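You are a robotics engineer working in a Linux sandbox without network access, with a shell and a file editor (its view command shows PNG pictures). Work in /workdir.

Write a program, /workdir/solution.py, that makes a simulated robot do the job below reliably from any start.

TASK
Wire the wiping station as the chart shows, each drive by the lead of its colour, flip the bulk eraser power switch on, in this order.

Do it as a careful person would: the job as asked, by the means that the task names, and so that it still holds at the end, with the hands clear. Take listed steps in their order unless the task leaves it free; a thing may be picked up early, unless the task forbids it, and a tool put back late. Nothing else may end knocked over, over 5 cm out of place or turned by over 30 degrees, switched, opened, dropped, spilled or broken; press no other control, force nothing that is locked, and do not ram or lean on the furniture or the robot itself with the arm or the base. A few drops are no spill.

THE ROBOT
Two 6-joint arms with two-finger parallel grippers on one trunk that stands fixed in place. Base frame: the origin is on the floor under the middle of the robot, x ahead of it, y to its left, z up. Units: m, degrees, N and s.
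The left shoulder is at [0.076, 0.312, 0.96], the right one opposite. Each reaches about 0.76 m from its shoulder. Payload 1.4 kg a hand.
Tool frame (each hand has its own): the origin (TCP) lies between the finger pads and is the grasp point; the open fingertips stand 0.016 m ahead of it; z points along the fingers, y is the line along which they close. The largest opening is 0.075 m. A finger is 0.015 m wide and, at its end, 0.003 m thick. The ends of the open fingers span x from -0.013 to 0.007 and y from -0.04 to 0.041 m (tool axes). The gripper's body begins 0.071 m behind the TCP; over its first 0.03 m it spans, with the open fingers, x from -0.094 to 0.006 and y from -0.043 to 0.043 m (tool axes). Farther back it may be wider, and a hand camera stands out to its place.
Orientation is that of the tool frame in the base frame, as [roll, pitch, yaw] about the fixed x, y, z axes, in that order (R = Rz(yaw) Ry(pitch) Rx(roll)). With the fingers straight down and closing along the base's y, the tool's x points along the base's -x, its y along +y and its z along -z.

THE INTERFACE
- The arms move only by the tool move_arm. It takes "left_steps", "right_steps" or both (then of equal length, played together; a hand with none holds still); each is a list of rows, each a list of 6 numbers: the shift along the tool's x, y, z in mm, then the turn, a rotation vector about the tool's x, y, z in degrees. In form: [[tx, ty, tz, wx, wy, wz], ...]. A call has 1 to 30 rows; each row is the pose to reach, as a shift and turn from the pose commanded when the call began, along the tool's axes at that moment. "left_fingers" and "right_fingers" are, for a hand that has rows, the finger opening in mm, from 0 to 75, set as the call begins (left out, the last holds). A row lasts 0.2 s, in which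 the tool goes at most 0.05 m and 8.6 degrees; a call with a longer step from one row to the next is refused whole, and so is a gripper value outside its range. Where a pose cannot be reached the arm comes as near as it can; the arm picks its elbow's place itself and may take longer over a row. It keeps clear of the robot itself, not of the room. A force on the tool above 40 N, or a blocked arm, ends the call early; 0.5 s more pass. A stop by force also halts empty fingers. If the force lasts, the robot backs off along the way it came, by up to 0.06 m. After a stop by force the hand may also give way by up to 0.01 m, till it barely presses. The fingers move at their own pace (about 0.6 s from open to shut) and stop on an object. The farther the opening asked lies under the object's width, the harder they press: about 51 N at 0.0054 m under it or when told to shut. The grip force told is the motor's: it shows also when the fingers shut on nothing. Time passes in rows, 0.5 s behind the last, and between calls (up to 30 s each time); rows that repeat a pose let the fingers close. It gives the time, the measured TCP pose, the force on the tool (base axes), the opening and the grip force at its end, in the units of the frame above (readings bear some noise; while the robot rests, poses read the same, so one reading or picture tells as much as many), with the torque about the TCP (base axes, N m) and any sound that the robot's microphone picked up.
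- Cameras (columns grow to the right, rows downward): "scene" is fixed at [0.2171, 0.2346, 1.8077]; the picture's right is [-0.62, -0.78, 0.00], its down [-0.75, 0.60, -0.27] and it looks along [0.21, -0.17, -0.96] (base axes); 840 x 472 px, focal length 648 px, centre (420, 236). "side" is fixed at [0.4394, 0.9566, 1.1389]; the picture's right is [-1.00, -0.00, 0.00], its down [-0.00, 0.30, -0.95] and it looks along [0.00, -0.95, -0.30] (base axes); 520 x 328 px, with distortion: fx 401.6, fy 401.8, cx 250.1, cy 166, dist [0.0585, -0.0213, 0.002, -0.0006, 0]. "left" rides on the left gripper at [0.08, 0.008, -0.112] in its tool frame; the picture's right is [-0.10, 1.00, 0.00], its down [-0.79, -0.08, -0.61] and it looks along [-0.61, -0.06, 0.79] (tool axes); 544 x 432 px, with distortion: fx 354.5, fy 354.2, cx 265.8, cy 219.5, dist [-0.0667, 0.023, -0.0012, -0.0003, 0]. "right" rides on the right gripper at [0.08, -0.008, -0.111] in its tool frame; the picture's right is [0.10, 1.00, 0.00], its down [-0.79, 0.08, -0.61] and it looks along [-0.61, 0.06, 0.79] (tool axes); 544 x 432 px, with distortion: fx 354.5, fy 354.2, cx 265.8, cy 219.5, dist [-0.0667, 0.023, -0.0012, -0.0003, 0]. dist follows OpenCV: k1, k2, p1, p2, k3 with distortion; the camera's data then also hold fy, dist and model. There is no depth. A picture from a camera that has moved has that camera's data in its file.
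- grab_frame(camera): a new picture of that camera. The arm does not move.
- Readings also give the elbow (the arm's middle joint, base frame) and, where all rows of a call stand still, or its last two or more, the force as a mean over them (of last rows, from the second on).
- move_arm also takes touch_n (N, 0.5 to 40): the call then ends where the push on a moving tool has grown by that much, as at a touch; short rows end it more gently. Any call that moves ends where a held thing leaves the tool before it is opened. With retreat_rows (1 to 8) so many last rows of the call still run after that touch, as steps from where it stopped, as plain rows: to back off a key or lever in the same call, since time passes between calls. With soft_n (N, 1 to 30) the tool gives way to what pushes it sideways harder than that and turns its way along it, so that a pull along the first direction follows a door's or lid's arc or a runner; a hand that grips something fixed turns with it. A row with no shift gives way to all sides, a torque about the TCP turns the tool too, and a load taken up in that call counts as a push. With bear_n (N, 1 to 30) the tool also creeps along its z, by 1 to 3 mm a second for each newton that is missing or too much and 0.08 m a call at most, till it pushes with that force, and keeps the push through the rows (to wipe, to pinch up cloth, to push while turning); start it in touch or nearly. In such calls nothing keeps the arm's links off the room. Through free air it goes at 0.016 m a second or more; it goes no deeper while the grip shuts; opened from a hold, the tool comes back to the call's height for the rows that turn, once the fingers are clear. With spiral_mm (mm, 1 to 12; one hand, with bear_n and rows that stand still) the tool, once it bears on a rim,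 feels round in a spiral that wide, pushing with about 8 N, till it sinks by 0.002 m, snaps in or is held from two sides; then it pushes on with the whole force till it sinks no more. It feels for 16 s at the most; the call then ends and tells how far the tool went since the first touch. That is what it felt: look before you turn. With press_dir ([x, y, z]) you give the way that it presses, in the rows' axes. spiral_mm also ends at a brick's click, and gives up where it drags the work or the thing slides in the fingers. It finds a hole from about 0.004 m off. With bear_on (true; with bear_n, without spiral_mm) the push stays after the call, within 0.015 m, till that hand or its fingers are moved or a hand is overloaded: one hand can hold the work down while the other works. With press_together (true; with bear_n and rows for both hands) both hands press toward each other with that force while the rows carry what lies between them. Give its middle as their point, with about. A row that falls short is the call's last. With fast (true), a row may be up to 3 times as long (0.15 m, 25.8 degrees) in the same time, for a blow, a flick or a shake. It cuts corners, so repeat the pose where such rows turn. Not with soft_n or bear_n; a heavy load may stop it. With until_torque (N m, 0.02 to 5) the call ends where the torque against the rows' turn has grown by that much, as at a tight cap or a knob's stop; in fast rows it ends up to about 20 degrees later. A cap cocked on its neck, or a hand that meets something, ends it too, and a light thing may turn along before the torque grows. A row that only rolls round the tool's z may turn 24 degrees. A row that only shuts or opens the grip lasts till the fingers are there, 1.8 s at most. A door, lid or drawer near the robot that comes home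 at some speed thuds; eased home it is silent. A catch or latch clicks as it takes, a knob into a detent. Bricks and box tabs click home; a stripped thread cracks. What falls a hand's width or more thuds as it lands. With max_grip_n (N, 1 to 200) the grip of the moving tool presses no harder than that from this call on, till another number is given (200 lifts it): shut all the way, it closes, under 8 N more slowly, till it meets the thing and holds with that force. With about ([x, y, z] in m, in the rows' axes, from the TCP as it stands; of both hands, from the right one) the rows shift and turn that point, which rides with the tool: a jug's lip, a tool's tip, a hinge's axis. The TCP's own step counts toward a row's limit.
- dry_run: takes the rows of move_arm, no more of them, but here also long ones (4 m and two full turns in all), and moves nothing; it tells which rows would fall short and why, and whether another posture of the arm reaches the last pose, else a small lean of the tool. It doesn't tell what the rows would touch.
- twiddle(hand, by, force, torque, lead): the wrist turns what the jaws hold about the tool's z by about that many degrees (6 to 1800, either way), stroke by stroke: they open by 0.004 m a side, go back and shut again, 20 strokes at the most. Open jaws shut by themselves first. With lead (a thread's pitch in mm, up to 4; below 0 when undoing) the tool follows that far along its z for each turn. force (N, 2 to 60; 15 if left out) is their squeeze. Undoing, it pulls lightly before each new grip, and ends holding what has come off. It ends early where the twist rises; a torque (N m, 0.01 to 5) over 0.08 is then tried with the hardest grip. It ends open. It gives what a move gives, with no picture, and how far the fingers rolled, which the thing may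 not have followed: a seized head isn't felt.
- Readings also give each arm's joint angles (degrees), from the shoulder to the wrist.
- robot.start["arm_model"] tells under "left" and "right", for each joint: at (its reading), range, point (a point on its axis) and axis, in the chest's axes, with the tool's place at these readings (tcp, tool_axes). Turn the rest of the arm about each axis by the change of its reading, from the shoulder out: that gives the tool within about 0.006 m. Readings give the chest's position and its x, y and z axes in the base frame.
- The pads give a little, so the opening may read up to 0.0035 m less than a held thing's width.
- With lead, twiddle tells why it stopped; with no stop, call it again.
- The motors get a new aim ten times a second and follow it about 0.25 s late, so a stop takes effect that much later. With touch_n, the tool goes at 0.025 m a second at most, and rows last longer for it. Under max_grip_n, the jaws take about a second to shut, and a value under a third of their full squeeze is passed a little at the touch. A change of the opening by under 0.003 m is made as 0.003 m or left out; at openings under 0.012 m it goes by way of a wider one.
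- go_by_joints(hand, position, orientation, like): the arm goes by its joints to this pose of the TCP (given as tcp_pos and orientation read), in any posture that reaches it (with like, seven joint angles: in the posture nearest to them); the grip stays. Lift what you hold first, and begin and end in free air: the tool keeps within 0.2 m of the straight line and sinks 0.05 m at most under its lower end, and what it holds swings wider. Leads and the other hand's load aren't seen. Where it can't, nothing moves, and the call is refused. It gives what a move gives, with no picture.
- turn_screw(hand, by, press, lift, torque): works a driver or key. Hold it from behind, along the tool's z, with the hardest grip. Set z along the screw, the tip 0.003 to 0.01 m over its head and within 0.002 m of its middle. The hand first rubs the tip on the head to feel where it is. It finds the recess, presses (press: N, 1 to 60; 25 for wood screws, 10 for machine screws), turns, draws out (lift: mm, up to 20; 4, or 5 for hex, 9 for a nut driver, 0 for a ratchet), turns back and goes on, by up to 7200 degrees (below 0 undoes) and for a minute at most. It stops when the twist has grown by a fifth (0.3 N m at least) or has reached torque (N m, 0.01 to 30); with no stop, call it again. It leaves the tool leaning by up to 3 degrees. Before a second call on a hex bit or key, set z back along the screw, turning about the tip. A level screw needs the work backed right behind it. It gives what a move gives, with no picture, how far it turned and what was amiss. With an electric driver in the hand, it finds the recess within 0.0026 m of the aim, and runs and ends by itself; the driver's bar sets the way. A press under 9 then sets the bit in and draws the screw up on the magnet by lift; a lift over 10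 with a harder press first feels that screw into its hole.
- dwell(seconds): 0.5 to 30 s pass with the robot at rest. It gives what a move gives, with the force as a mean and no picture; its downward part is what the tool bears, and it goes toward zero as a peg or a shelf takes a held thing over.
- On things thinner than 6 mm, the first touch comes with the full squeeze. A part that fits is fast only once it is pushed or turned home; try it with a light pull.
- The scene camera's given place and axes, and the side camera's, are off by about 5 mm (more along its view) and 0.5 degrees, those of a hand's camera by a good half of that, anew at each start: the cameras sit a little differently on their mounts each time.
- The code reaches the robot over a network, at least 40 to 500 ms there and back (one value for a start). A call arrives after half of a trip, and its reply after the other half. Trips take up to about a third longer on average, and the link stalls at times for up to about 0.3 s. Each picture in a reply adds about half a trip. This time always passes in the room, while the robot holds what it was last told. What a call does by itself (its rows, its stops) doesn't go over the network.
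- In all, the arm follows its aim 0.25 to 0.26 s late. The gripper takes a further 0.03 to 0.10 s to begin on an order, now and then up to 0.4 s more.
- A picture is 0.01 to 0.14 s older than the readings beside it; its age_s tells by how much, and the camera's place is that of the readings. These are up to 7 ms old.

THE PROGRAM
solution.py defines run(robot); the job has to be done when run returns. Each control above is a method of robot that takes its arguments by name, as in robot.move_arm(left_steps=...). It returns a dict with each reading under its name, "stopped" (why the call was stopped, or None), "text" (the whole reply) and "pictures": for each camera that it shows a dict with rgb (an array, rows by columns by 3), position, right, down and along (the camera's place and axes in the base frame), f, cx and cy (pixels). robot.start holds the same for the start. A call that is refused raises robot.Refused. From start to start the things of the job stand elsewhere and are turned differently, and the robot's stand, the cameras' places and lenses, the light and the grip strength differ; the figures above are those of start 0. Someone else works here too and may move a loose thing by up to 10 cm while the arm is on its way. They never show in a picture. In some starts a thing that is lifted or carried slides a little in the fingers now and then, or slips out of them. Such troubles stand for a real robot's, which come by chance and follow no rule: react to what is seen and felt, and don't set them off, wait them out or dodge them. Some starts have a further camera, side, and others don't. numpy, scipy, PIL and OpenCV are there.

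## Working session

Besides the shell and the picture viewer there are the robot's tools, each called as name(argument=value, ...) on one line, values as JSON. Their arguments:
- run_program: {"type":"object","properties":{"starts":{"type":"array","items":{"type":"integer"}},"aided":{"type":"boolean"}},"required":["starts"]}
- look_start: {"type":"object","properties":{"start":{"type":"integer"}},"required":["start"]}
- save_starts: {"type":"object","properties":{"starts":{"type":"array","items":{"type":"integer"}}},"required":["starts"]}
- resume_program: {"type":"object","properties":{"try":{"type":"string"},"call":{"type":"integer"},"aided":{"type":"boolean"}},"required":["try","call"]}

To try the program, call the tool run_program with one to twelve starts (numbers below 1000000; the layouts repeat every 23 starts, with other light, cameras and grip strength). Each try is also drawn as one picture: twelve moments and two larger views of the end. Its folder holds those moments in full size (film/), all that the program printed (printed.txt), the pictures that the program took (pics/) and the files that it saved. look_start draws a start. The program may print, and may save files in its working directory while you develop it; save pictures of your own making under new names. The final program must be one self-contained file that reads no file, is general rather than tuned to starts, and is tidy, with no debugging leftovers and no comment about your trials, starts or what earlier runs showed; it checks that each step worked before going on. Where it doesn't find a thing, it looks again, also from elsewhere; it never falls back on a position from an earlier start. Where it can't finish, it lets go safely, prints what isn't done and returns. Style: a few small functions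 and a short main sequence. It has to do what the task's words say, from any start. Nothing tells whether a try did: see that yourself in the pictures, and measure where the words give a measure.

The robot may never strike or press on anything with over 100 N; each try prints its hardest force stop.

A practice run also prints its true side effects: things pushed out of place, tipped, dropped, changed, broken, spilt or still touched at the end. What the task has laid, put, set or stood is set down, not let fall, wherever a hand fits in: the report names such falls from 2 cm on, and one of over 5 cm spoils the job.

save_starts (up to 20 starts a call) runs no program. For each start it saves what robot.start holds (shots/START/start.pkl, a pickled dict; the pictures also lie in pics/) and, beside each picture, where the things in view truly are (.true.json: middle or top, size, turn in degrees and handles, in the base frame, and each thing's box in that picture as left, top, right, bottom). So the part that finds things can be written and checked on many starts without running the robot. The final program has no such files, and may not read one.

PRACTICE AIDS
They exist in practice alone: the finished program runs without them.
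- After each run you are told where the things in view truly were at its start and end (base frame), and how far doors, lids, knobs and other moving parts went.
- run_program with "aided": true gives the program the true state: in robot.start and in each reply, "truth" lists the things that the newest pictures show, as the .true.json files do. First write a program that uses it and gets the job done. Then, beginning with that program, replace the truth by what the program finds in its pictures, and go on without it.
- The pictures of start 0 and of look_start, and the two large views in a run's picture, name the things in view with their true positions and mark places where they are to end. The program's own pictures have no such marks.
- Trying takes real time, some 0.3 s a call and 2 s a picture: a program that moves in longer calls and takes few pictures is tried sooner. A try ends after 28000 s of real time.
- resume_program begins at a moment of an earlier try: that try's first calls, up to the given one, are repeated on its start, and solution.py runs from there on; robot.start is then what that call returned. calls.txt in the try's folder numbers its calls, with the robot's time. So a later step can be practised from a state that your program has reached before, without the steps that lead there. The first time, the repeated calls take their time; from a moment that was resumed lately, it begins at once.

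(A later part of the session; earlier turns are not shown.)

```bash
cd /workdir && cat vis.py station.py plug.py
```

```text
from core import *
from itertools import product
from scipy.optimize import linear_sum_assignment
from scipy.ndimage import gaussian_filter1d, maximum_filter1d


def block(low, high, bevel=0):
    """Corners of a bevelled box, from sizes in mm."""
    middle, half = np.add(low, high) / 2, np.subtract(high, low) / 2
    return np.array([middle + signs * (half - bevel * (1 - axis))
                     for signs in product((-1, 1), repeat=3) for axis in np.eye(3)]) / 1000


FINGER = np.array([[[6, 0, 15.5], [6, 2.8, 15.5], [-7, 0, 15.5]], [[6, 0, -10.5], [6, 7.2, -10.5], [-25, 0, -10.5]],
                   [[6, 0, -60.5], [6, 27.8, -60.5], [-60, 0, -60.5]]]) / 1000


def fingers(width):
    return [((FINGER[k:k + 2].reshape(-1, 3) + [0, width / 2, 0]) * [1, s, 1], "black") for s in (1, -1) for k in (0, 1)]


def placed(picture):
    axes = Rotation.from_matrix(np.transpose([picture[k] for k in ("right", "down", "along")]))
    return frame(picture["position"], axes.as_matrix())


class View:
    """A picture of a hand camera, with the poses of hand and camera, and what the gripper leaves free of it."""

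    def __init__(self, picture, hand, mount, width=None):
        self.hand, self.eye = hand, hand @ mount
        self.rgb = np.float32(picture["rgb"])
        self.lens = picture
        self.free = np.ones(self.rgb.shape[:2], np.float32)
        half = max(43, 28 + 500 * (width or 0))
        palm = block([-94, -half, -80], [6, half, -66])
        for corners in [palm] + ([] if width is None else [part for part, _ in fingers(width)]):
            cv2.fillConvexPoly(self.free, cv2.convexHull(np.int32(self.pixels(at(self.hand, corners)))), 0)
        self.free = cv2.erode(self.free, np.ones((5, 5)))

    def pixels(self, points):
        p = at(inv(self.eye), points)
        x, y = (p[..., k] / np.maximum(p[..., 2], 0.005) for k in (0, 1))
        k1, k2, p1, p2, k3 = self.lens["dist"]
        r = np.minimum(x * x + y * y, 2)
        bulge = 1 + r * (k1 + r * (k2 + r * k3)) + 2 * (p1 * y + p2 * x)
        return np.stack([self.lens["f"] * (x * bulge + p2 * r) + self.lens["cx"],
                         self.lens["fy"] * (y * bulge + p1 * r) + self.lens["cy"]], -1)


def sample(image, pixels):
    flat = np.float32(pixels).reshape(len(pixels), -1, 2)
    return cv2.remap(image, flat, None, cv2.INTER_LINEAR).reshape(pixels.shape[:-1] + image.shape[2:])


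HUES = {"red": (357, 11), "orange": (24, 11), "yellow": (50, 12), "green": (130, 35), "blue": (223, 12)}


def ramp(x, low, high):
    return np.clip((x - low) / (high - low), 0, 1)


def likeness(rgb, colour):
    """How much each pixel looks like paint of this colour, from 0 to 1."""
    hue, saturation, value = cv2.split(cv2.cvtColor(rgb, cv2.COLOR_RGB2HSV))
    if colour in HUES:
        middle, width = HUES[colour]
        return ramp(abs((hue - middle + 180) % 360 - 180), 1.3 * width, 0.7 * width) * ramp(saturation * value / (value + 20), 0.2, 0.35)
    plain = ramp(saturation * value / (value + 20), 0.3, 0.15)
    return plain * {"white": ramp(value, 60, 130), "black": ramp(value, 150, 90), "metal": 1}[colour]


def outline(view, parts, pose):
    """Short visible pieces of the outline of convex parts: their ends, outward normals, lengths and colours."""
    colours = sorted({colour for _, colour in parts})
    paint, pieces = np.zeros_like(view.free), []
    for corners, colour in sorted(parts, key=lambda part: -norm(at(pose, part[0].mean(0)) - view.eye[:3, 3])):
        uv = view.pixels(at(pose, corners))
        ring = cv2.convexHull(np.float32(uv), returnPoints=False).ravel()
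        cv2.fillConvexPoly(paint, np.int32(uv[ring] * 8), colours.index(colour) + 1, shift=3)
        for a, b in zip(ring, np.roll(ring, -1)):
            length = norm(uv[b] - uv[a])
            count = int(min(np.ceil(length / 14), 20) * (length > 3))
            stops = np.linspace(corners[a], corners[b], count + 1)
            normal = (uv[b] - uv[a])[::-1] * [1, -1] / max(length, 1)
            pieces += [(stops[i:i + 2], normal, length / count, colours.index(colour) + 1) for i in range(count)]
    ends, normals, lengths, labels = map(np.array, zip(*pieces))
    middles = view.pixels(at(pose, ends.mean(1)))
    inner, outer = (sample(paint, np.round(middles + px * normals)) for px in (-2, 2))
    seen = (inner == labels) & (outer != labels) & (sample(view.free, middles) > 0.9)
    return ends[seen], normals[seen], np.minimum(lengths[seen] / 14, 1), np.array(colours)[labels[seen] - 1]


def evidence(view, pose, ends, normals, colours, step):
    """For each piece, how much the picture looks like its edge at 81 shifts along the normal."""
    along = view.pixels(at(pose, ends[:, :1] + np.linspace(0.1, 0.9, 5)[:, None] * (ends[:, 1:] - ends[:, :1])))
    pad = max(int(4 / step), 20)
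    across = np.arange(-40 - pad, 41 + pad)[:, None] * step * normals[:, None]
    rgb = sample(view.rgb, along[:, :, None] + across[:, None]).mean(1)
    blur = lambda a, px: gaussian_filter1d(a, max(px / step, 0.5), axis=1)
    edge = norm(np.gradient(blur(rgb, 0.6), axis=1), axis=2) / step
    edge = edge / (np.sqrt(blur(edge ** 2, 3)) + 3)
    inside = np.zeros_like(edge)
    for colour in set(colours):
        inside[colours == colour] = likeness(rgb[colours == colour], colour)
    inside = blur(inside, 1)
    before, after = (np.roll(inside, k * int(2.5 / step + 0.5), 1) for k in (1, -1))
    region = -gaussian_filter1d(inside, 8, axis=1, order=1) * 20
    table = edge * (0.25 + 0.25 * before + 0.25 * np.maximum(before - after, 0)) + region * min(2 * step, 1)
    return (table * sample(view.free, along[:, 2, None] + across))[:, pad:-pad]


def moved(pose, change):
    return pose @ frame(change[:3], rot(change[3:]))


def fit(views, parts, pose, spread, reaches=(12, 5, 3)):
    """The pose near the given one at which the parts' outline fits the pictures best, and how well it does."""
    dice, change, spread = np.random.default_rng(0), np.zeros(6), np.array(spread, float)
    for reach in reaches:
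        now, step = moved(pose, change * spread), reach / 40
        pieces = [(view, *outline(view, parts, now)) for view in views]
        if min(len(ends) for _, ends, *_ in pieces) < 6:
            return pose, 0
        weights = np.concatenate([lengths for *_, lengths, _ in pieces])
        table = np.concatenate([evidence(view, now, ends, normals, colours, step) for view, ends, normals, _, colours in pieces])
        place = lambda T: np.concatenate([(view.pixels(at(T, ends.mean(1))) * normals).sum(1) for view, ends, normals, *_ in pieces])
        slopes = (np.array([place(moved(pose, (change + 0.01 * e) * spread)) for e in np.eye(6)]) - place(now)) / 0.01
        mean, cov = np.zeros(6), inv(np.eye(6) + slopes @ slopes.T / len(table) / (reach / 3) ** 2)
        for soften in np.r_[np.linspace(4, 0.5, 8), [0.5] * 6]:
            soft = np.pad(gaussian_filter1d(table * weights[:, None], soften, axis=1), ((0, 0), (1, 1)))
            tries = dice.multivariate_normal(mean, cov, 500)
            shifts = np.clip(tries @ slopes / step + 41.5, 0, 82).astype(int)
            scores = soft[np.arange(len(table)), shifts].sum(1)
            best = tries[np.argsort(((change + tries) ** 2).sum(1) / 4 - scores)[:40]]
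            mean, cov = best.mean(0), 0.25 * cov + np.cov(best.T)
        change += mean
    return moved(pose, change * spread), scores.max() / weights.sum()
from vis import *
from scipy.optimize import least_squares

COLOURS = list(HUES) + ["white"]
ROW = (2.5 - np.arange(6))[:, None] * [0, 1, 0]
DRIVES, PORTS = 0.044 * ROW, 0.038 * ROW
DRIVE = block([-26, -11, -70], [51.6, 11, 0], 2.6)
DIGITS = PORTS + np.transpose([[-29, -28.4, -28.2, -28.3, -27.9, -28.3], [0.1, 0.2, -0.2, -0.5, 0.2, 0.4], [0] * 6]) / 1000
SWITCH = np.array([-0.003, -0.1298, 0.009])


def rack_parts(order):
    return [(DRIVE + place, colour) for place, colour in zip(DRIVES, order)]


def scan(view, image, points, middle, far, step):
    """What the image shows at the points of a thing, for each place around middle where it may stand."""
    grid = np.stack(np.meshgrid(*[np.arange(-r, r, step) for r in far], [0]), -1).reshape(-1, 3)
    turns = [rot(0, 0, yaw) for yaw in range(-18, 19, 3)]
    shown = np.concatenate([sample(image, view.pixels(at(middle, grid[:, None] + points.reshape(-1, 3) @ R.T))) for R in turns])
    pose = lambda k: middle @ frame(grid[k % len(grid)], turns[k // len(grid)])
    return shown.reshape((-1,) + points.shape[:-1] + image.shape[2:]), pose


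def find_rack(view):
    """The rack's pose and its drives' colours from left to right."""
    maps = np.dstack([cv2.blur(likeness(view.rgb, colour), (5, 5)) * view.free for colour in COLOURS])
    spots = np.array([[-26, 0, -60], [-26, 0, -30], [-23, -6, 0], [-23, 6, 0], [45, -6, 0], [45, 6, 0]]) / 1000
    shown, pose = scan(view, maps, DRIVES[:, None] + spots, frame([0.58, 0.04, TABLE + 0.105]), (0.08, 0.12), 0.007)
    shown = shown.mean(2)
    best = (shown.max(1) @ [1, 1, 1, 1, 1, 0.3]).argmax()
    order = [COLOURS[k] for k in linear_sum_assignment(-shown[best])[1]]
    pose, quality = fit([view], rack_parts(order), pose(best), [0.015] * 3 + [3] * 3, (20, 10, 5, 3))
    return pose, order, quality


def sheet(low, high, step=0.001):
    """A grid of points in the plane z = 0."""
    return np.moveaxis(np.mgrid[low[0]:high[0]:step, low[1]:high[1]:step, :1][..., 0], 0, -1)


def white_print(view):
    light = view.rgb.min(2)
    return ramp(light / (cv2.morphologyEx(light, cv2.MORPH_OPEN, np.ones((25, 25))) + 20), 1.25, 1.9) * view.free


def fit_digits(view, pose, spread):
    """The pose near the given one at which the hub's digits fit the picture, and how many of them do."""
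    light, change, spread = view.rgb.min(2), np.zeros(6), np.array(spread, float)
    patch = sheet((-0.012, -0.012), (0.0121, 0.0121), 0.0005).reshape(-1, 3)
    for tolerance in (10, 5, 2, 1, 1):
        now = moved(pose, change * spread)
        pixels = view.pixels(at(now, DIGITS[:, None] + patch))
        shown = sample(light, pixels)
        ground, white = np.percentile(shown, (40, 95), axis=1)[..., None]
        ink = ramp((shown - ground) / (white - ground + 1), 0.3, 0.7)
        place = lambda T, points=DIGITS: view.pixels(at(T, points)).ravel()
        misses = place(now, DIGITS + ink @ patch / (ink.sum(1)[:, None] + 1e-6)) - place(now)
        seen = (abs(ink.mean(1) - 0.19) < 0.06) & (white > 1.3 * ground)[:, 0] & (sample(view.free, pixels).mean(1) > 0.95)
        weights = seen / (1 + (norm(misses.reshape(6, 2), axis=1) / tolerance) ** 2)
        slopes = np.array([place(moved(pose, (change + 0.01 * e) * spread)) - place(now) for e in np.eye(6)]) / 0.01
        weighted = slopes * np.repeat(weights, 2)
        change += np.linalg.solve(weighted @ slopes.T + 0.25 * np.eye(6), weighted @ misses - 0.25 * change)
    return moved(pose, change * spread), (weights > 0.3).sum()


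def find_hub(view, rack):
    """The hub's pose in front of the rack, and how many of its digits were seen."""
    maps = np.dstack([cv2.GaussianBlur(a, (0, 0), 4) for a in (white_print(view), likeness(view.rgb, "red"))])
    spots = np.r_[DIGITS, DIGITS + [0, 0.019, 0], [SWITCH]]
    shown, pose = scan(view, maps, spots, rack @ frame([-0.105, 0, -0.077]), (0.04, 0.07), 0.004)
    best = (shown[:, :6, 0].sum(1) - shown[:, 6:12, 0].sum(1) + shown[:, 12, 1]).argmax()
    return fit_digits(view, pose(best), [0.01, 0.01, 0.003, 0.3, 0.3, 3])


def switch_lean(view, hub):
    """How far behind the row of ports the red lever's middle shows."""
    around = sheet((-0.03, -0.015), (0.03, 0.015)) + SWITCH * [0, 1, 1]
    red = sample(likeness(view.rgb, "red"), view.pixels(at(hub, around)))
    return (red * around[..., 0]).sum() / (red.sum() + 1e-6)


def calibrate(sights):
    """Both arms' joint offsets, the rack's pose and the worst misfit, from joint readings with hand poses in the rack's axes."""
    unpack = lambda x: (dict(zip(SIDES, x[:12].reshape(2, 6))), frame(x[12:15] / 100 + [0.58, 0.04, TABLE + 0.104], rot(0, 0, x[15])))

    def misfits(x):
        offsets, rack = unpack(x)
        errors = [inv(forward(side, q + offsets[side])) @ rack @ hand for side, q, hand in sights]
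        doubts = np.tile([1.5, 0.5, 0.8, 1.8, 1.5, 2.7], 2)
        return np.r_[np.ravel([np.r_[E[:3, 3] / 0.002, turn_of(E) / 0.4] for E in errors]), x[:12] / doubts, x[14] / 0.5]

    best = least_squares(misfits, np.zeros(16))
    return *unpack(best.x), abs(best.fun).max()
from station import *
from copy import copy


def cone(low, low_radius, high, high_radius):
    return np.array([rot(0, 0, a) @ [r, 0, z] for z, r in ((low, low_radius), (high, high_radius)) for a in range(0, 360, 30)]) / 1000


BODY, METAL = block([-4.9, -8.5, -12.6], [4.9, 8.5, 11.9], 1.6), block([-2.7, -6, -21.5], [2.7, 6, -10.6], 0.5)
RELIEF, CABLE = cone(11.9, 3.76, 21.5, 2.6), cone(21.5, 1.9, 38, 1.9)
TIP, EDGE = np.array([0, 0, -0.0215]), np.array([-0.002, 0, -0.0215])


def plug_parts(colour):
    return [(BODY, colour), (METAL, "metal"), (RELIEF, colour), (CABLE, colour)]


def strokes(image, noise):
    """Edges as vectors at twice their angle, so that either contrast counts alike, and their strength."""
    gx, gy = (cv2.Sobel(np.atleast_3d(image), cv2.CV_32F, *d).reshape(image.shape[:2] + (-1,)) / 8 for d in ((1, 0), (0, 1)))
    xx, xy, yy = (gx * gx).sum(2), (gx * gy).sum(2), (gy * gy).sum(2)
    strength = np.sqrt(xx + yy) + 1e-6
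    scale = 1 / strength / (np.sqrt(cv2.GaussianBlur(xx + yy, (0, 0), 2.5)) + noise)
    return np.dstack([(xx - yy) * scale, 2 * xy * scale, (xx + yy) * scale])


def plug_stencil(view, pose):
    """Weights for strokes and colour round a plug at this pose, and the pixel of their corner."""
    rings = [view.pixels(at(pose, part)) for part in (METAL, BODY, RELIEF, CABLE)]
    corner = np.concatenate(rings).min(0).astype(int) - 8
    shape = np.zeros((np.concatenate(rings).max(0).astype(int) + 8 - corner)[::-1], np.uint8)
    for ring, shade in zip(rings, (100, 200, 200, 200)):
        cv2.fillConvexPoly(shape, cv2.convexHull(np.int32((ring - corner) * 8)), shade, cv2.LINE_AA, 3)
    edges, paint = strokes(np.float32(shape), 3), np.float32(shape > 150)
    core, halo = cv2.erode(paint, np.ones((7, 7))), cv2.dilate(paint, np.ones((13, 13))) * (shape == 0)
    share = lambda a: a / (a.sum() + 1e-6)
    return np.dstack([edges[..., :2] / edges[..., 2].sum(), -0.3 * share(core), share(paint) - share(halo)]), corner


def plug_maps(view, colour):
    paint = likeness(view.rgb, colour) * (0.15 if colour == "white" else 0.6)
    maps = cv2.GaussianBlur(np.dstack([strokes(view.rgb, 3), paint]) * view.free[..., None], (0, 0), 0.8)
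    return cv2.copyMakeBorder(maps, *[600] * 4, cv2.BORDER_CONSTANT)


def match_plug(view, maps, pose, px):
    """How well a plug of this pose shows within px pixels of its place, and the pose shifted there."""
    stencil, (u, v) = plug_stencil(view, pose)
    window = maps[600 + v - px:600 + v + px + len(stencil), 600 + u - px:600 + u + px + stencil.shape[1]]
    _, score, _, place = cv2.minMaxLoc(cv2.matchTemplate(window, np.float32(stencil), cv2.TM_CCORR))
    depth = at(inv(view.eye), pose[:3, 3])[2]
    return score, frame(view.eye[:3, :2] @ np.subtract(place, px) * depth / view.lens["f"]) @ pose


def find_plug(view, colour, guess, far, tilt):
    """The pose of a hanging plug within about far (m) and tilt (degrees) of the guess, and how well it fits."""
    maps, eye = plug_maps(view, colour), view.eye[:3, 3]
    ray = guess[:3, 3] - eye
    px, sizes = int(min(far / norm(ray) * view.lens["f"], 200)), int(far / norm(ray) / 0.08)
    heading = np.degrees(np.arctan2(ray[1], ray[0]))
    roll = np.degrees(np.arctan2(*(rot(0, 0, -heading) @ guess[:3, 2])[1:] * [-1, 1]))
    tries = product(1.08 ** np.arange(-sizes, sizes + 1), roll + np.arange(-tilt, tilt + 1, 7), (0, 45, 90, 135))
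    poses = [frame(eye + scale * ray, rot(0, 0, heading) @ rot(a, 0, 0) @ rot(0, 0, b)) for scale, a, b in tries]
    found = sorted((match_plug(view, maps, pose, px) for pose in poses), key=lambda match: -match[0])
    fits = [fit([view], plug_parts(colour), pose, [0.008] * 3 + [5, 5, 20], (6, 3, 2)) + (score,) for score, pose in found[:3]]
    pose, quality, score = max(fits, key=lambda f: f[1] + f[2])
    find_plug.dbg = quality, score  #D
    return pose, quality + score


def cross_plug(views, poses, colour):
    """The pose of a plug that was found in two views, and how far their rays miss each other."""
    eyes = [view.eye[:3, 3] for view in views]
    rays = [(pose[:3, 3] - eye) / norm(pose[:3, 3] - eye) for pose, eye in zip(poses, eyes)]
    across = [np.eye(3) - np.outer(ray, ray) for ray in rays]
    middle = np.linalg.solve(sum(across), sum(A @ eye for A, eye in zip(across, eyes)))
    axis = np.cross(*[np.cross(ray, pose[:3, 2]) for ray, pose in zip(rays, poses)])
    upright = frame(middle, Rotation.align_vectors([axis * np.sign(axis[2])], [[0, 0, 1]])[0].as_matrix())
    misses, views = [A @ (middle - eye) for A, eye in zip(across, eyes)], [copy(view) for view in views]
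    for view, miss in zip(views, misses):
        view.eye = frame(miss) @ view.eye
    maps, turned = [plug_maps(view, colour) for view in views], [moved(upright, [0] * 5 + [yaw]) for yaw in range(0, 180, 12)]
    scores = [sum(match_plug(view, m, pose, 2)[0] for view, m in zip(views, maps)) / 2 for pose in turned]
    fits = [fit(views, plug_parts(colour), turned[k], [0.002] * 3 + [3, 3, 10], (4, 2, 2)) + (scores[k],) for k in np.argsort(scores)[-3:]]
    cross_plug.dbg = fits, scores  #D
    return max(fits, key=lambda f: f[1] + f[2])[0], norm(misses[0] - misses[1])
```

```bash
cd /workdir && cat leads.py chart.py devx.py dv.py; cat tmp/fake.py
```

```text
from station import *
from collections import namedtuple
from scipy.spatial import cKDTree

MAT = np.array([76, 126, 156])
PAINTS = {"red": (200, 50, 52), "orange": (235, 130, 55), "yellow": (230, 205, 65), "green": (62, 140, 78),
          "blue": (60, 100, 190), "white": (225, 228, 228)}
FINGERTIP = np.array([0, 0, 0.016])
HAND = np.array([[x, s * y, z] for x, y, z in ((-94, 43, -71), (-60, 50, -60), (-25, 25, -10), (6, 20, 15), (100, 30, -110))
                 for s in (-1, 0, 1)]) / 1000


def disc(size):
    return cv2.getStructuringElement(cv2.MORPH_ELLIPSE, (size, size))


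def opened(mask, size):
    return cv2.morphologyEx(np.uint8(mask), cv2.MORPH_OPEN, disc(size), borderValue=0)


def table_map(view, middle, far):
    """Points of the table in steps of 1 mm, and the number of the lead colour at each (0: mat, -1: anything else)."""
    points = sheet((-far, -far), (far, far)) + middle
    pixels = view.pixels(points)
    rgb = sample(view.rgb, pixels) * (sample(view.free, pixels) > 0.99)[..., None]
    rgb *= MAT / np.median(np.r_[rgb[rgb[..., 2] > 1.25 * rgb[..., 0] + 5], [MAT]], 0)
    known = [(s * MAT, 0) for s in np.linspace(0.45, 1.25, 9)] + [(np.full(3, grey), -1) for grey in range(0, 160, 25)]
    known += [(s * (a * np.array(PAINTS[colour]) + (1 - a) * MAT), k + 1) for k, colour in enumerate(COLOURS)
              for a in (1.15, 1, 0.8, 0.6) for s in (0.7, 0.85, 1, 1.15)]
    weigh = np.float32([[0.2, 0.2, 0.2], [0.7, -0.7, 0], [0.4, 0.4, -0.8]]).T
    shades = np.float32([shade for shade, _ in known]) @ weigh
    labels = np.array([label for _, label in known])[(rgb @ weigh @ shades.T - (shades ** 2).sum(1) / 2).argmax(2)]
    bare, mat = np.argwhere(opened(labels == 0, 15)), np.zeros(labels.shape, np.uint8)
    if len(bare):
        cv2.fillConvexPoly(mat, cv2.convexHull(np.int32(bare[:, ::-1])), 1)
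    table_map.dbg = rgb  #D
    return points, np.where(mat > cv2.dilate(opened(labels != 0, 35), disc(9)), labels, -1)


def cable_spots(labels, colour):
    """Places on a cable: the pixel, the heading away from the nearer plug, the way to that plug and the room beside it."""
    mask, taken = opened(labels == COLOURS.index(colour) + 1, 2), np.argwhere(opened(labels != 0, 2))
    wide, reached, way = cv2.dilate(mask, disc(5)), cv2.dilate(opened(mask, 11), disc(17)), np.full(mask.shape, 0.02)
    for _ in range(70):
        way += 0.002 * (1 - reached)
        reached |= cv2.dilate(reached, disc(5)) & wide
    own = np.argwhere(mask)
    for pixel in own[way[mask > 0] > 0.035][::16]:
        piece = own[norm(own - pixel, axis=1) < 12]
        offsets = piece - piece.mean(0)
        sizes, axes = np.linalg.eigh(offsets.T @ offsets / len(piece))
        if sizes[0] > 4 or sizes[1] < 30:
            continue
        along = axes[:, 1] * (1 if offsets @ axes[:, 1] @ way[tuple(piece.T)] > 0 else -1)
        aside, ahead = abs((taken - piece.mean(0)) @ axes).T
        room = aside[(ahead < 16) & (aside > 4.5 + ahead / 4)].min(initial=40)
        yield tuple(np.int32(piece.mean(0).round())), np.degrees(np.arctan2(*along[::-1])), way[tuple(pixel)], room / 1000


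def breaks(labels, colour):
    """How often a lead is cut by what lies on it."""
    mask = opened(labels == COLOURS.index(colour) + 1, 2)
    pieces = cv2.connectedComponents(mask | cv2.dilate(opened(labels < 0, 15), disc(9)))[1]
    return (np.bincount(pieces[mask > 0], minlength=1) > 170).sum() - 1


def clearance(T, rack, hub):
    """How far the hand stays from the rack, the hub and the chart behind them."""
    hand = at(T, HAND)
    gaps = [max(0.63, T[0, 3] + 0.05) + 0.3 * (hand[:, 2] - TABLE) - hand[:, 0]]
    for pose, low, high in zip((rack, hub), ([-37, -134, -105], [-50, -149, -30]), ([52, 134, 0], [26, 116, 25])):
        inside = at(inv(pose), hand) * 1000
        gaps.append(norm(inside - inside.clip(low, high), axis=1) / 1000)
    return np.min(gaps)


Pinch = namedtuple("Pinch", "colour pose way room lead")


def plan_pinch(side, view, middle, colours, rack, hub):
    """The best pinch: just behind a plug that lies on the camera's side, or else anywhere (its way is None)."""
    points, labels = table_map(view, middle, 0.25)
    plans = []
    for colour in colours:
        covered = 5 * breaks(labels, colour)
        for pixel, heading, way, room in cable_spots(labels, colour):
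            cost = covered + 500 * max(0.02 - room, 0) + 5 * points[pixel][0]
            for off, lean, flip in product(range(-40, 41, 10), range(0, 41, 10), (0, 180)):
                good = 0.05 < way < 0.105 and not flip
                plans.append((cost + (off / 30) ** 2 + lean / 60 + (20 * abs(way - 0.08) if good else 8),
                              colour, pixel, heading + off + flip, lean, way if good else None, room))
    for cost, colour, pixel, heading, lean, way, room in sorted(plans, key=lambda plan: plan[0])[:6000]:
        T = tool(points[pixel] - [0, 0, 0.003], heading, lean) @ frame([-0.004 if lean else 0, 0, -0.016])
        if clearance(T, rack, hub) > 0.012 and all(slack(side, up(T, dz)) > 8 for dz in (0, -0.03, 0.07)):
            plan_pinch.dbg = cost, heading, lean, labels, points  #D
            return Pinch(colour, T, way, room, points[labels == COLOURS.index(colour) + 1])


def aim_pinch(view, plan):
    """The planned pose put right over the cable; None if the lead does not lie there any more."""
    spot = at(plan.pose, FINGERTIP)
    points, labels = table_map(view, spot + [0, 0, 0.003], 0.14)
    cable = points[opened(labels == COLOURS.index(plan.colour) + 1, 2) > 0]
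    if len(cable) < 100 or np.percentile(cKDTree(plan.lead[:, :2]).query(cable[:, :2])[0], 80) > 0.025:
        return None
    nearest = cable[norm(cable - spot, axis=1).argmin()]
    shift = (cable[norm(cable - nearest, axis=1) < 0.007].mean(0) - spot) * [1, 1, 0]
    return frame(shift) @ plan.pose if norm(shift) < 0.025 else None
from station import *


def chart_icons(rgb, colour):
    """The middles of the patches of this colour that have an icon's shape and lie on white paper."""
    count, numbers, sizes, middles = cv2.connectedComponentsWithStats(np.uint8(likeness(rgb, colour) > 0.5))
    paper = likeness(rgb, "white")
    for number in np.flatnonzero((sizes[:, 4] > 200) & (sizes[:, 4] < 2000) & (sizes[:, 2] > 1.5 * sizes[:, 3])):
        grown = [cv2.dilate(np.uint8(numbers == number), np.ones((k, k))) for k in (5, 9)]
        if paper[grown[1] > grown[0]].mean() > 0.7:
            yield (*middles[number], COLOURS.index(colour))


def read_chart(view):
    """The colours of ports 1 to 6, or None. White has a gap in the column, or the end that is not under the title."""
    board = sheet((-0.45, -0.4), (0, 0.55), 0.0015)[..., [2, 1, 0]] * [1, 1, -1] + [0.8, 0, 0.68]
    rgb = sample(view.rgb, view.pixels(board))
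    rgb = 200 * rgb / (cv2.morphologyEx(cv2.blur(rgb, (3, 3)), cv2.MORPH_CLOSE, np.ones((15, 75))) + 5)
    read_chart.dbg = rgb, None  #D
    for icons in product(*[chart_icons(rgb, colour) for colour in HUES]):
        icons = np.array(sorted(icons, key=lambda icon: icon[1]))
        steps = np.diff(icons[:, :2], axis=0)
        step = np.median(steps, 0)
        wide = steps[:, 1] > 1.5 * step[1]
        if wide.sum() > 1 or norm(steps / (1 + wide[:, None]) - step, axis=1).max() > 0.45 * step[1]:
            continue
        letters = lambda place: abs(np.diff(cv2.getRectSubPix(rgb.max(2), (int(2 * step[1]), int(step[1])), tuple(place)))).mean(1).max()
        titled = letters(icons[0, :2] - step) > 0.55 * letters(icons[0, :2] - [2.5 * step[1], 0])
        read_chart.dbg = rgb, np.array([letters(icons[0, :2] - step), letters(icons[-1, :2] + 1.15 * step)]) / letters(icons[0, :2] - [2.5 * step[1], 0])  #D
        order = [COLOURS[int(k)] for k in icons[:, 2]]
        order.insert(wide.argmax() + 1 if wide.any() else 5 * titled, "white")
        return order
import sys, os, pickle, time
np.set_printoptions(precision=4, suppress=True, linewidth=170)
CAP=230
class Stop(BaseException): pass
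class Rec:
    """wraps the robot: records replies, logs calls"""
    def __init__(s,robot,verbose=True):
        s.r=robot; s.start=robot.start; s.Refused=robot.Refused; s.last=robot.start; s.n=0; s.t0=time.time(); s.verbose=verbose; s.tag=''; s.truth=[]
        s.f=open('rec.pkl','wb'); pickle.dump(('start',{},robot.start),s.f)
        n=os.getcwd().split('start')[-1]; s.first=1-2*(int(n)%2) if n.isdigit() else 1
    def __getattr__(s,name):
        def call(**k):
            f,names=sys._getframe(1),[]
            while f: names.append(f.f_code.co_name); f=f.f_back
            where=[n for n in names if n not in('look','look_past_fingers','approach','play','move','grip','together','wait','anchor')][0]
            if s.last['t']>CAP and not os.environ.get('FAKE'): raise Stop
            try: r=getattr(s.r,name)(**k)
            except s.Refused as e: print('REFUSED',name,where,str(e)[:200]); raise
            s.n+=1
            pickle.dump((name,k,{a:b for a,b in r.items() if a!='pictures'}),s.f); s.f.flush()
            if 'left_tcp_pos' in r:
                s.last=r
                hs=[h for h in ('left','right') if h+'_steps' in k or k.get('hand')==h]
                if s.verbose: print(f"  #{s.n} {name[:4]} t={r['t']} ({time.time()-s.t0:.0f}s)",*[f"{h[0]}:{r[h+'_tcp_pos']} w={r[h+'_grip_width']} F={r[h+'_ft_force']}" for h in hs],where,r['stopped'] or '',r.get('heard') or '')
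                if r['stopped'] or r.get('heard') not in(None,'','snap','click'): print('EVENT',s.n,where,r['stopped'],r.get('heard'))
            if name=='grab_frame':
                tr=r.get('truth') or []; s.truth=tr['things'] if isinstance(tr,dict) else tr
                s.tag=f"{s.n:03d}_{k['camera'][0]}{where}"+('' if 'look_past_fingers' not in names else 'A' if s.last[k['camera']+'_grip_width']<.03 else 'B')
                pics={c:dict(p,rgb=cv2.imencode('.jpg',p['rgb'],[cv2.IMWRITE_JPEG_QUALITY,97,cv2.IMWRITE_JPEG_SAMPLING_FACTOR,cv2.IMWRITE_JPEG_SAMPLING_FACTOR_444])[1]) for c,p in r['pictures'].items()}
                pickle.dump(dict(r,pictures=pics,last={a:b for a,b in s.last.items() if a!='pictures'},tag=s.tag),open(f"p{s.tag}.pkl",'wb'))
            return r
        return call
    def near(s,col,T):
        P=[t for t in s.truth if t['name']==col+' drive plug']
        if not P: return ''
        t=min(P,key=lambda t:np.linalg.norm(t['centre']-T[:3,3])); return f"TRUE {t['centre']} y{(t['yaw']-90+90)%180-90:.0f} t{t['tilt']}"
    def check(s,name,arms,*rest):
        print('CHECK',name,s.n,arms.state['t']); pickle.dump(({k:v for k,v in arms.__dict__.items() if k not in('robot','state')},[dict(vars(x)) if isinstance(x,Station) else x for x in rest]),open(f'c{s.n:03d}_{name}.pkl','wb'))
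def restore(rb,f):
    d,rest=pickle.load(open(f,'rb')); a=Arms.__new__(Arms); a.__dict__.update(d); a.robot=rb; a.state=rb.start
    st=Station(); st.__dict__.update(rest[0]); return (a,st,*rest[1:])
job_run=run
def run(robot):
    if not os.environ.get('FAKE'): sys.stdout=open('log.txt','w',buffering=1)
    try: job_run(Rec(robot,not os.environ.get('FAKE')))
    except Stop: print('CAPPED')
import pickle,sys,glob,json,time
sys.path.insert(0,'/workdir/tmp')
from vis import *
from mont import mont
np.set_printoptions(precision=4,suppress=True,linewidth=170)
MOUNT={'left':frame([.08,.008,-.1115],rot(-28.4137,-31.3697,91.7637)),'right':frame([.08,-.008,-.1115],rot(-30.543,-27.7075,81.0959))}
def startview(n,side):
    s=pickle.load(open(f'/workdir/shots/{n}/start.pkl','rb')); p=s['pictures'][side]; return View(p,placed(p)@inv(MOUNT[side]),MOUNT[side])
def load(f):
    r=pickle.load(open(f,'rb')); side,p=list(r['pictures'].items())[0]
    if p['rgb'].ndim<3: p['rgb']=cv2.imdecode(p['rgb'],1)
    return side,p,r
class Draw:
    def __init__(s,v,k=2,gamma=1): s.v=v; s.k=k; s.im=cv2.resize(((np.clip(v.rgb,0,255)[::-1,::-1,::-1]/255)**gamma*255).astype('u1'),None,fx=k,fy=k,interpolation=cv2.INTER_CUBIC)
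    def uv(s,u): return (np.array(s.v.rgb.shape[1::-1])-.5-np.asarray(u))*s.k-.5
    def dots(s,U,c=(255,0,255),r=1):
        for u in s.uv(U).reshape(-1,2): cv2.circle(s.im,tuple(int(a) for a in np.clip(u*16,-1e6,1e6)),int(r*16),c,-1,cv2.LINE_AA,4)
        return s
    def line(s,U,c=(255,0,255),closed=False): cv2.polylines(s.im,[np.int32(s.uv(U)*16)],closed,c,1,cv2.LINE_AA,4); return s
    def crop(s,u,w,h):
        c=s.uv(u); s.im=cv2.getRectSubPix(s.im,(w,h),(float(int(c[0]))+.5,float(int(c[1]))+.5)); return s
    def text(s,t,y=14):
        cv2.putText(s.im,t,(3,y),0,.45,(0,0,0),3); cv2.putText(s.im,t,(3,y),0,.45,(0,255,255),1); return s
def drawfit(d,parts,pose,c=(255,0,255)):
    ends,n,w,col=outline(d.v,parts,pose)
    for e in ends: d.dots(d.v.pixels(at(pose,e.mean(0))),c,1.2)
    return d
def bundle(views,poses,partsf,P,Psig,spread,reaches=(8,6,4,3,3,2,2),groups=None,verbose=False):
    """joint fit of shape params P (parts=partsf(P,i)) and per-group pose changes"""
    P0=np.array(P,float); P=P0.copy(); Psig=np.array(Psig,float); spread=np.array(spread,float); groups=groups or list(range(len(views))); G=max(groups)+1
    X=np.zeros((G,6)); k=len(P)
    for reach in reaches:
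        H=np.diag(np.r_[1/Psig**2,np.tile(1/spread**2,G)]); g=H@np.r_[P0-P,-X.ravel()]; rs=[]
        for i,v in enumerate(views):
            x=X[groups[i]]; T=moved(poses[i],x); parts=partsf(P,i); ends,n,w,col=outline(v,parts,T)
            if len(ends)<3: continue
            tab=evidence(v,T,ends,n,col,reach/40); s=np.arange(-40,41)*reach/40
            j=(tab*np.exp(-.5*(s/reach*1.5)**2)).argmax(1); d=s[j]; w=w*tab[np.arange(len(j)),j]**2*(abs(j-40)<38)/(1+(d/(reach/3))**2)*2
            V=np.concatenate([p[0] for p in parts]); m=ends.mean(1)
            # barycentric of mids on vertex pairs
            W=np.zeros((len(m),len(V))); o=0; best=np.full(len(m),9.)
            for c,_ in parts:
                for a in range(len(c)):
                    e=c-c[a]; L=(e**2).sum(1)+1e-15; t=((m-c[a])@e.T/L).clip(0,1); dist=norm(c[a]+t[...,None]*e-m[:,None],axis=2); b=dist.argmin(1); db=dist.min(1)
                    for q in np.where(db<best)[0]: best[q]=db[q]; W[q]=0; W[q,o+a]+=1-t[q,b[q]]; W[q,o+b[q]]+=t[q,b[q]]
                o+=len(c)
            f=lambda P,x:(v.pixels(at(moved(poses[i],x),W@np.concatenate([p[0] for p in partsf(P,i)])))*n).sum(1)
            f0=f(P,x); J=np.zeros((len(m),k+6*G))
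            for a in range(k): J[:,a]=(f(P+np.eye(k)[a]*1e-5,x)-f0)/1e-5
            for a in range(6): J[:,k+6*groups[i]+a]=(f(P,x+np.eye(6)[a]*1e-5)-f0)/1e-5
            H+=J.T@(J*w[:,None]); g+=J.T@(w*d); rs+=list(d)
        dx=np.linalg.solve(H,g); P+=dx[:k]; X+=dx[k:].reshape(G,6)
        if verbose: print(reach,len(rs),np.median(np.abs(rs)).round(2),(P*1000).round(2))
    return P,X,[moved(T,X[g]) for T,g in zip(poses,groups)]
def calib(pic,side,w=.075):
    v=View(pic,placed(pic)@inv(MOUNT[side]),MOUNT[side]); v.free[330:]=0
    T,q=fit([v],fingers(w),v.hand,[.003,.003,.004,.3,.3,.3],(25,8,3)); return inv(v.hand)@T,q
_cal={}
def offsets(d):
    if d not in _cal:
        f=glob.glob(d+'/c*_cal.pkl'); C=pickle.load(open('/workdir/tmp/CAL.pkl','rb'))
        _cal[d]=dict(pickle.load(open(f[0],'rb'))[0]['offset'],n=int(f[0][-11:-8])) if f else C[d][0] if d in C else {s:np.zeros(6) for s in SIDES}
    return _cal[d]
def runview(f):
    import os; side,p,r=load(f); d=os.path.dirname(f)
    if (d,side) not in _cal:
        s=pickle.load(open(d+'/rec.pkl','rb'))[2]; _cal[d,side]=calib(s['pictures'][side],side)[0]
    H=placed(p)@inv(MOUNT[side]); H=forward(side,joints(side,H)+offsets(d)[side]*(int(f.split('/')[-1][1:4])>offsets(d).get('n',0)))
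    v=View(p,H,inv(_cal[d,side])@MOUNT[side],r['last'][side+'_grip_width']); v.r=r; v.side=side; v.name=f.replace('runs/','').replace('.pkl','').replace('start',''); return v
def merged(fa):
    import re
    n=int(re.search(r'p(\d+)_',fa).group(1)); fb=glob.glob(fa.replace(f'p{n:03d}',f'p{n+2:03d}').replace('A.pkl','B.pkl'))[0]
    shut,view=runview(fa),runview(fb)
    both,fill=shut.free*view.free>0,shut.free>view.free
    view.rgb[fill],view.free[fill]=shut.rgb[fill]*view.rgb[both].mean(0)/shut.rgb[both].mean(0),1
    return view
def recs(d):
    F=open(d+'/rec.pkl','rb')
    while 1:
        try: yield pickle.load(F)
        except EOFError: return
def posed(r,k): return frame(r[k+'_tcp_pos'],Rotation.from_euler('xyz',r[k+'_orientation'],degrees=True).as_matrix())
def commands(d):
    """call number -> (side -> list of commanded poses), reply"""
    aim={}; out={}
    for n,(name,k,r) in enumerate(recs(d)):
        rows={}
        if name=='go_by_joints': aim[k['hand']]=frame(k['position'],Rotation.from_euler('xyz',k['orientation'],degrees=True).as_matrix())
        for s in SIDES:
            if s+'_steps' in k:
                rows[s]=[aim[s]@frame(np.array(x[:3])/1000,rot(x[3:])) for x in k[s+'_steps']]; aim[s]=rows[s][-1]
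        out[n]=rows,r
    return out
"""kinematic dry run of solution.py with canned pictures and stubbed close-up vision: fake.py src slip_rate seed"""
import sys,os,pickle,glob,traceback; sys.path.insert(0,'/workdir'); os.environ['FAKE']='1'
import solution as M
from solution import *
SRC=sys.argv[1] if len(sys.argv)>1 else '4'; RATE=float(sys.argv[2]) if len(sys.argv)>2 else 0; dice=np.random.default_rng(int(sys.argv[3]) if len(sys.argv)>3 else 1)
class Fake:
    class Refused(Exception): pass
    def __init__(s):
        s.start=pickle.load(open(f'/workdir/runs/019_start{SRC}/rec.pkl','rb'))[2]; s.t=0; s.w={k:.075 for k in SIDES}; s.heard=None; s.k=0; s.calls=s.pics=0
        s.T={k:frame(s.start[k+'_tcp_pos'],Rotation.from_euler('xyz',s.start[k+'_orientation'],degrees=True).as_matrix()) for k in SIDES}
        s.mount={k:inv(s.T[k])@M.placed(s.start['pictures'][k]) for k in SIDES}
    def read(s):
        r=dict(t=round(s.t,1),stopped=None,text='',heard=s.heard); s.heard=None; s.calls+=1
        for k in SIDES:
            T=s.T[k].copy(); T[2,3]+=max(.74-at(T,[0,0,.016])[2],0)
            r.update({k+'_tcp_pos':T[:3,3].round(4).tolist(),k+'_orientation':Rotation.from_matrix(T[:3,:3]).as_euler('xyz',degrees=True).tolist(),k+'_grip_width':s.w[k],k+'_ft_force':[0,0,0]})
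        return r
    def go_by_joints(s,**k): s.t+=.7; return s.read()
    def dwell(s,seconds): s.t+=seconds; return s.read()
    def move_arm(s,fast=True,**kw):
        where=' < '.join(f.name+':'+str(f.lineno) for f in traceback.extract_stack()[::-1] if f.name not in('move_arm','call','play','move','grip','together','<module>'))[:70]
        for k in SIDES:
            if k+'_steps' in kw:
                rows=np.array(kw[k+'_steps']); assert 1<=len(rows)<=30 and np.isfinite(rows).all(),where
                P=[s.T[k]]+[s.T[k]@frame(r[:3]/1000,rot(r[3:])) for r in rows]
                big=max(norm(turn_of(inv(a)@b)) for a,b in zip(P,P[1:]))
                assert all(norm(a[:3,3]-b[:3,3])<.15 for a,b in zip(P,P[1:])) and big<25.8,where
                if big>22: print('BIG TURN',k,round(big,1),where)
                m=min(slack(k,T) for T in P)
                if m<5: print('LOW SLACK',k,round(m,1),where)
                s.T[k]=P[-1]
                if 'seat' in where and dice.random()>8*RATE: s.heard='snap'
            if k+'_fingers' in kw: s.w[k]=kw[k+'_fingers']/1000 or (.002 if s.T[k][2,3]<.77 and 'pinch' in where else .016 if where.startswith(('catch','unplug','grip_higher')) and dice.random()>8*RATE else 0)
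            if s.w[k] in(.016,.002) and dice.random()<RATE: s.w[k]=0
        s.t+=.6+.2*len(rows); return s.read()
    def grab_frame(s,camera):
        s.pics+=1; s.t+=.3
        if camera=='scene': return dict(pictures={})
        f=[f.name for f in traceback.extract_stack()]; tag='survey' if 'survey' in f or 'switch_on' in f else 'over'
        if tag=='survey' and s.T[camera][2,3]>1.03: tag='chart'
        d=SRC if tag!='over' else {'left':'4','right':'5'}[camera]
        g=sorted(glob.glob(f'/workdir/runs/019_start{d}/p*_{camera[0]}{tag}{"A" if s.w[camera]<.03 else "B"}.pkl')) or glob.glob(f'/workdir/runs/019_start4/p*_{camera[0]}{tag}B.pkl')
        p=dict(pickle.load(open(g[0],'rb'))['pictures'][camera])
        if not('survey' in f or 'look_past_fingers' in f):
            C=s.T[camera]@s.mount[camera]; p.update(position=C[:3,3],right=C[:3,0],down=C[:3,1],along=C[:3,2])
        return dict(pictures={camera:p})
def find_hanging(view,colour,guess,far):
    if far>.03 and np.allclose(guess[:3,:3],np.eye(3)): return frame(guess[:3,3]+dice.normal(0,.01,3),rot(0,0,dice.uniform(0,180))),2*(dice.random()>10*RATE)
    return guess.copy(),2
M.find_hanging=find_hanging; M.find_held=lambda v:M.HELD@frame([0,0,.001]); M.find_plug.dbg=(1,1); M.aim_pinch=lambda v,p:p.pose
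M.Station.refit=lambda *a:None; M.Station.dbg=0
M.Plugging.miss=lambda p:np.array([.004,0,-.0045 if getattr(p,'dragged',0) else 0]); _db=M.Plugging.draw_back
def db(p): _db(p); p.dragged=1
M.Plugging.draw_back=db
if os.path.exists('/workdir/tmp/fake_extra.py'): exec(open('/workdir/tmp/fake_extra.py').read())
os.makedirs('/tmp/fake_start'+SRC,exist_ok=True); os.chdir('/tmp/fake_start'+SRC)
f=Fake(); M.run(f); print('t',f.t,'calls',f.calls,'pics',f.pics)
os.system('rm -rf /tmp/fake_start'+SRC)
```

```bash
cd /workdir && ls tmp | head -100; cat tmp/t2.py; cat tmp/cal2.py | head -80; ls runs | tr '\n' ' '; df -h /workdir | tail -1
```

```text
CAL.pkl
a.png
b.png
c.png
c1.py
cal1.pkl
cal1.py
cal2.py
cal3.py
d.png
dims.pkl
dims.py
f1.py
fake.py
g1.py
g2.py
g3.py
g4.py
h1.py
i1.py
i2.py
i3.py
i4.py
i5.py
i6.py
j1.py
job_020.py
k1.py
k2.py
l1.py
l2.py
l3.py
m1.py
mont.py
p1.py
p2.py
p3.py
plugs.pkl
q.py
r1.py
r2.py
r3.py
rect.py
s1.py
s2.py
s3.py
s4.py
s5.py
show.py
st.pkl
t.py
t2.py
zoom.py
import sys; sys.path.insert(0,'/workdir')
from dv import *
from plug import *
from multiprocessing import Pool
def job(d):
    fs=sorted(glob.glob(d+'/p*.pkl')); out=[]; grp=[]
    for f in fs+['']:
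        if 'spot' in f: grp.append(f); continue
        if len(grp)>1:
            V=[runview(g) for g in grp]; hd=lambda v:np.degrees(np.arctan2(v.eye[1,2],v.eye[0,2]))
            tr=lambda v:[t for t in v.r['truth'] if 'plug' in t['name'] and .82<t['centre'][2]<.95 and t['centre'][0]<.46]
            V=[v for v in V if tr(v)]
            P=[(abs(hd(a)-hd(b)),a,b) for a in V for b in V if a.name<b.name and norm(np.subtract(tr(a)[0]['centre'],tr(b)[0]['centre']))<.003]
            if P:
                base,a,b=max(P,key=lambda p:p[0])
                if base>20:
                    t=tr(b)[0]; col=t['name'].split()[0]; t0=time.time()
                    S=[find_plug(v,col,frame(t['centre']),.04,49) for v in (a,b)]; t1=time.time()
                    T,miss=cross_plug([a,b],[s[0] for s in S],col)
                    out.append(f"{a.name[4:]} {b.name[-10:]} {col} base {base:.0f} q {S[0][1]:.2f} {S[1][1]:.2f} miss {miss*1000:.1f} err {((T[:3,3]-t['centre'])*1000).round(0)} dyaw {(np.degrees(np.arctan2(T[1,1],T[0,1]))-t['yaw']+90)%180-90:.0f} tilt {np.degrees(np.arccos(T[2,2])):.0f}/{t['tilt']} pitch {np.degrees(T[2,0]):.0f} t {t1-t0:.1f} {time.time()-t1:.1f}")
        grp=[]
    return out
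for o in Pool(2).map(job,sorted(glob.glob('runs/023_start*'))): print(*o,sep='\n')
import sys; sys.path.insert(0,'/workdir')
from dv import *
from scipy.optimize import least_squares
R=pickle.load(open('tmp/cal1.pkl','rb'))
def solve(obs,extra=False):
    def parts(x): return {'left':x[:6],'right':x[6:12]},frame([x[12]/1000+.57,x[13]/1000+.05,.8435],rot(0,0,x[14]))
    def res(x,obs=obs,prior=True):
        D,rack=parts(x); out=[]
        for n,side,H,T,q,k,_ in obs:
            true=forward(side,joints(side,H)+D[side]); seen=rack@inv(T)@H
            E=inv(true)@seen; out+=[E[:3,3]*1000/2,turn_of(E)/.4]
        return np.concatenate(out+([x[:12]/2] if prior else []))
    s=least_squares(res,np.zeros(15),loss='soft_l1'); return s.x,lambda o:res(s.x,o,False).reshape(-1,6)*[2,2,2,.4,.4,.4]
for d,obs in R.items():
    obs=[o for o in obs if o[4]>.85 and o[5]>=4]
    x,res=solve(obs); r=res(obs)
    print(d[5:],len(obs),'L',x[:6].round(1),'R',x[6:12].round(1),'rms',np.sqrt((r**2).mean(0)).round(1))
    sv=[o for o in obs if 'survey' in o[0]]; x,res=solve(sv); r=res([o for o in obs if 'survey' not in o[0]])
    print('   survey only','L',x[:6].round(1),'R',x[6:12].round(1),'rms',np.sqrt((r**2).mean(0)).round(1))
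    sv+=[[o for o in obs if 'spot' in o[0] and o[1]==s][0] for s in SIDES if [o for o in obs if 'spot' in o[0] and o[1]==s]]; x,res=solve(sv); r=res([o for o in obs if 'survey' not in o[0]])
    print('   survey+spot','L',x[:6].round(1),'R',x[6:12].round(1),'rms',np.sqrt((r**2).mean(0)).round(1))
    raw=[]
    x=np.r_[np.zeros(12),x[12:]]
017_start0 017_start1 017_start10 017_start11 017_start2 017_start3 017_start4 017_start5 017_start6 017_start7 017_start8 017_start9 019_start0 019_start1 019_start2 019_start3 019_start4 019_start5 019_start6 019_start7 020_start0 020_start1 020_start2 020_start3 020_start4 020_start5 020_start6 020_start7 021_start0 021_start1 021_start2 021_start3 021_start4 021_start5 021_start6 021_start7 022_start0 022_start1 022_start10 022_start11 022_start12 022_start13 022_start14 022_start15 022_start2 022_start7 022_start8 022_start9 023_start0 023_start1 023_start10 023_start13 023_start2 023_start7 023_start8 023_start9 /dev/vda        252G  3.3G   78G   5% /
```

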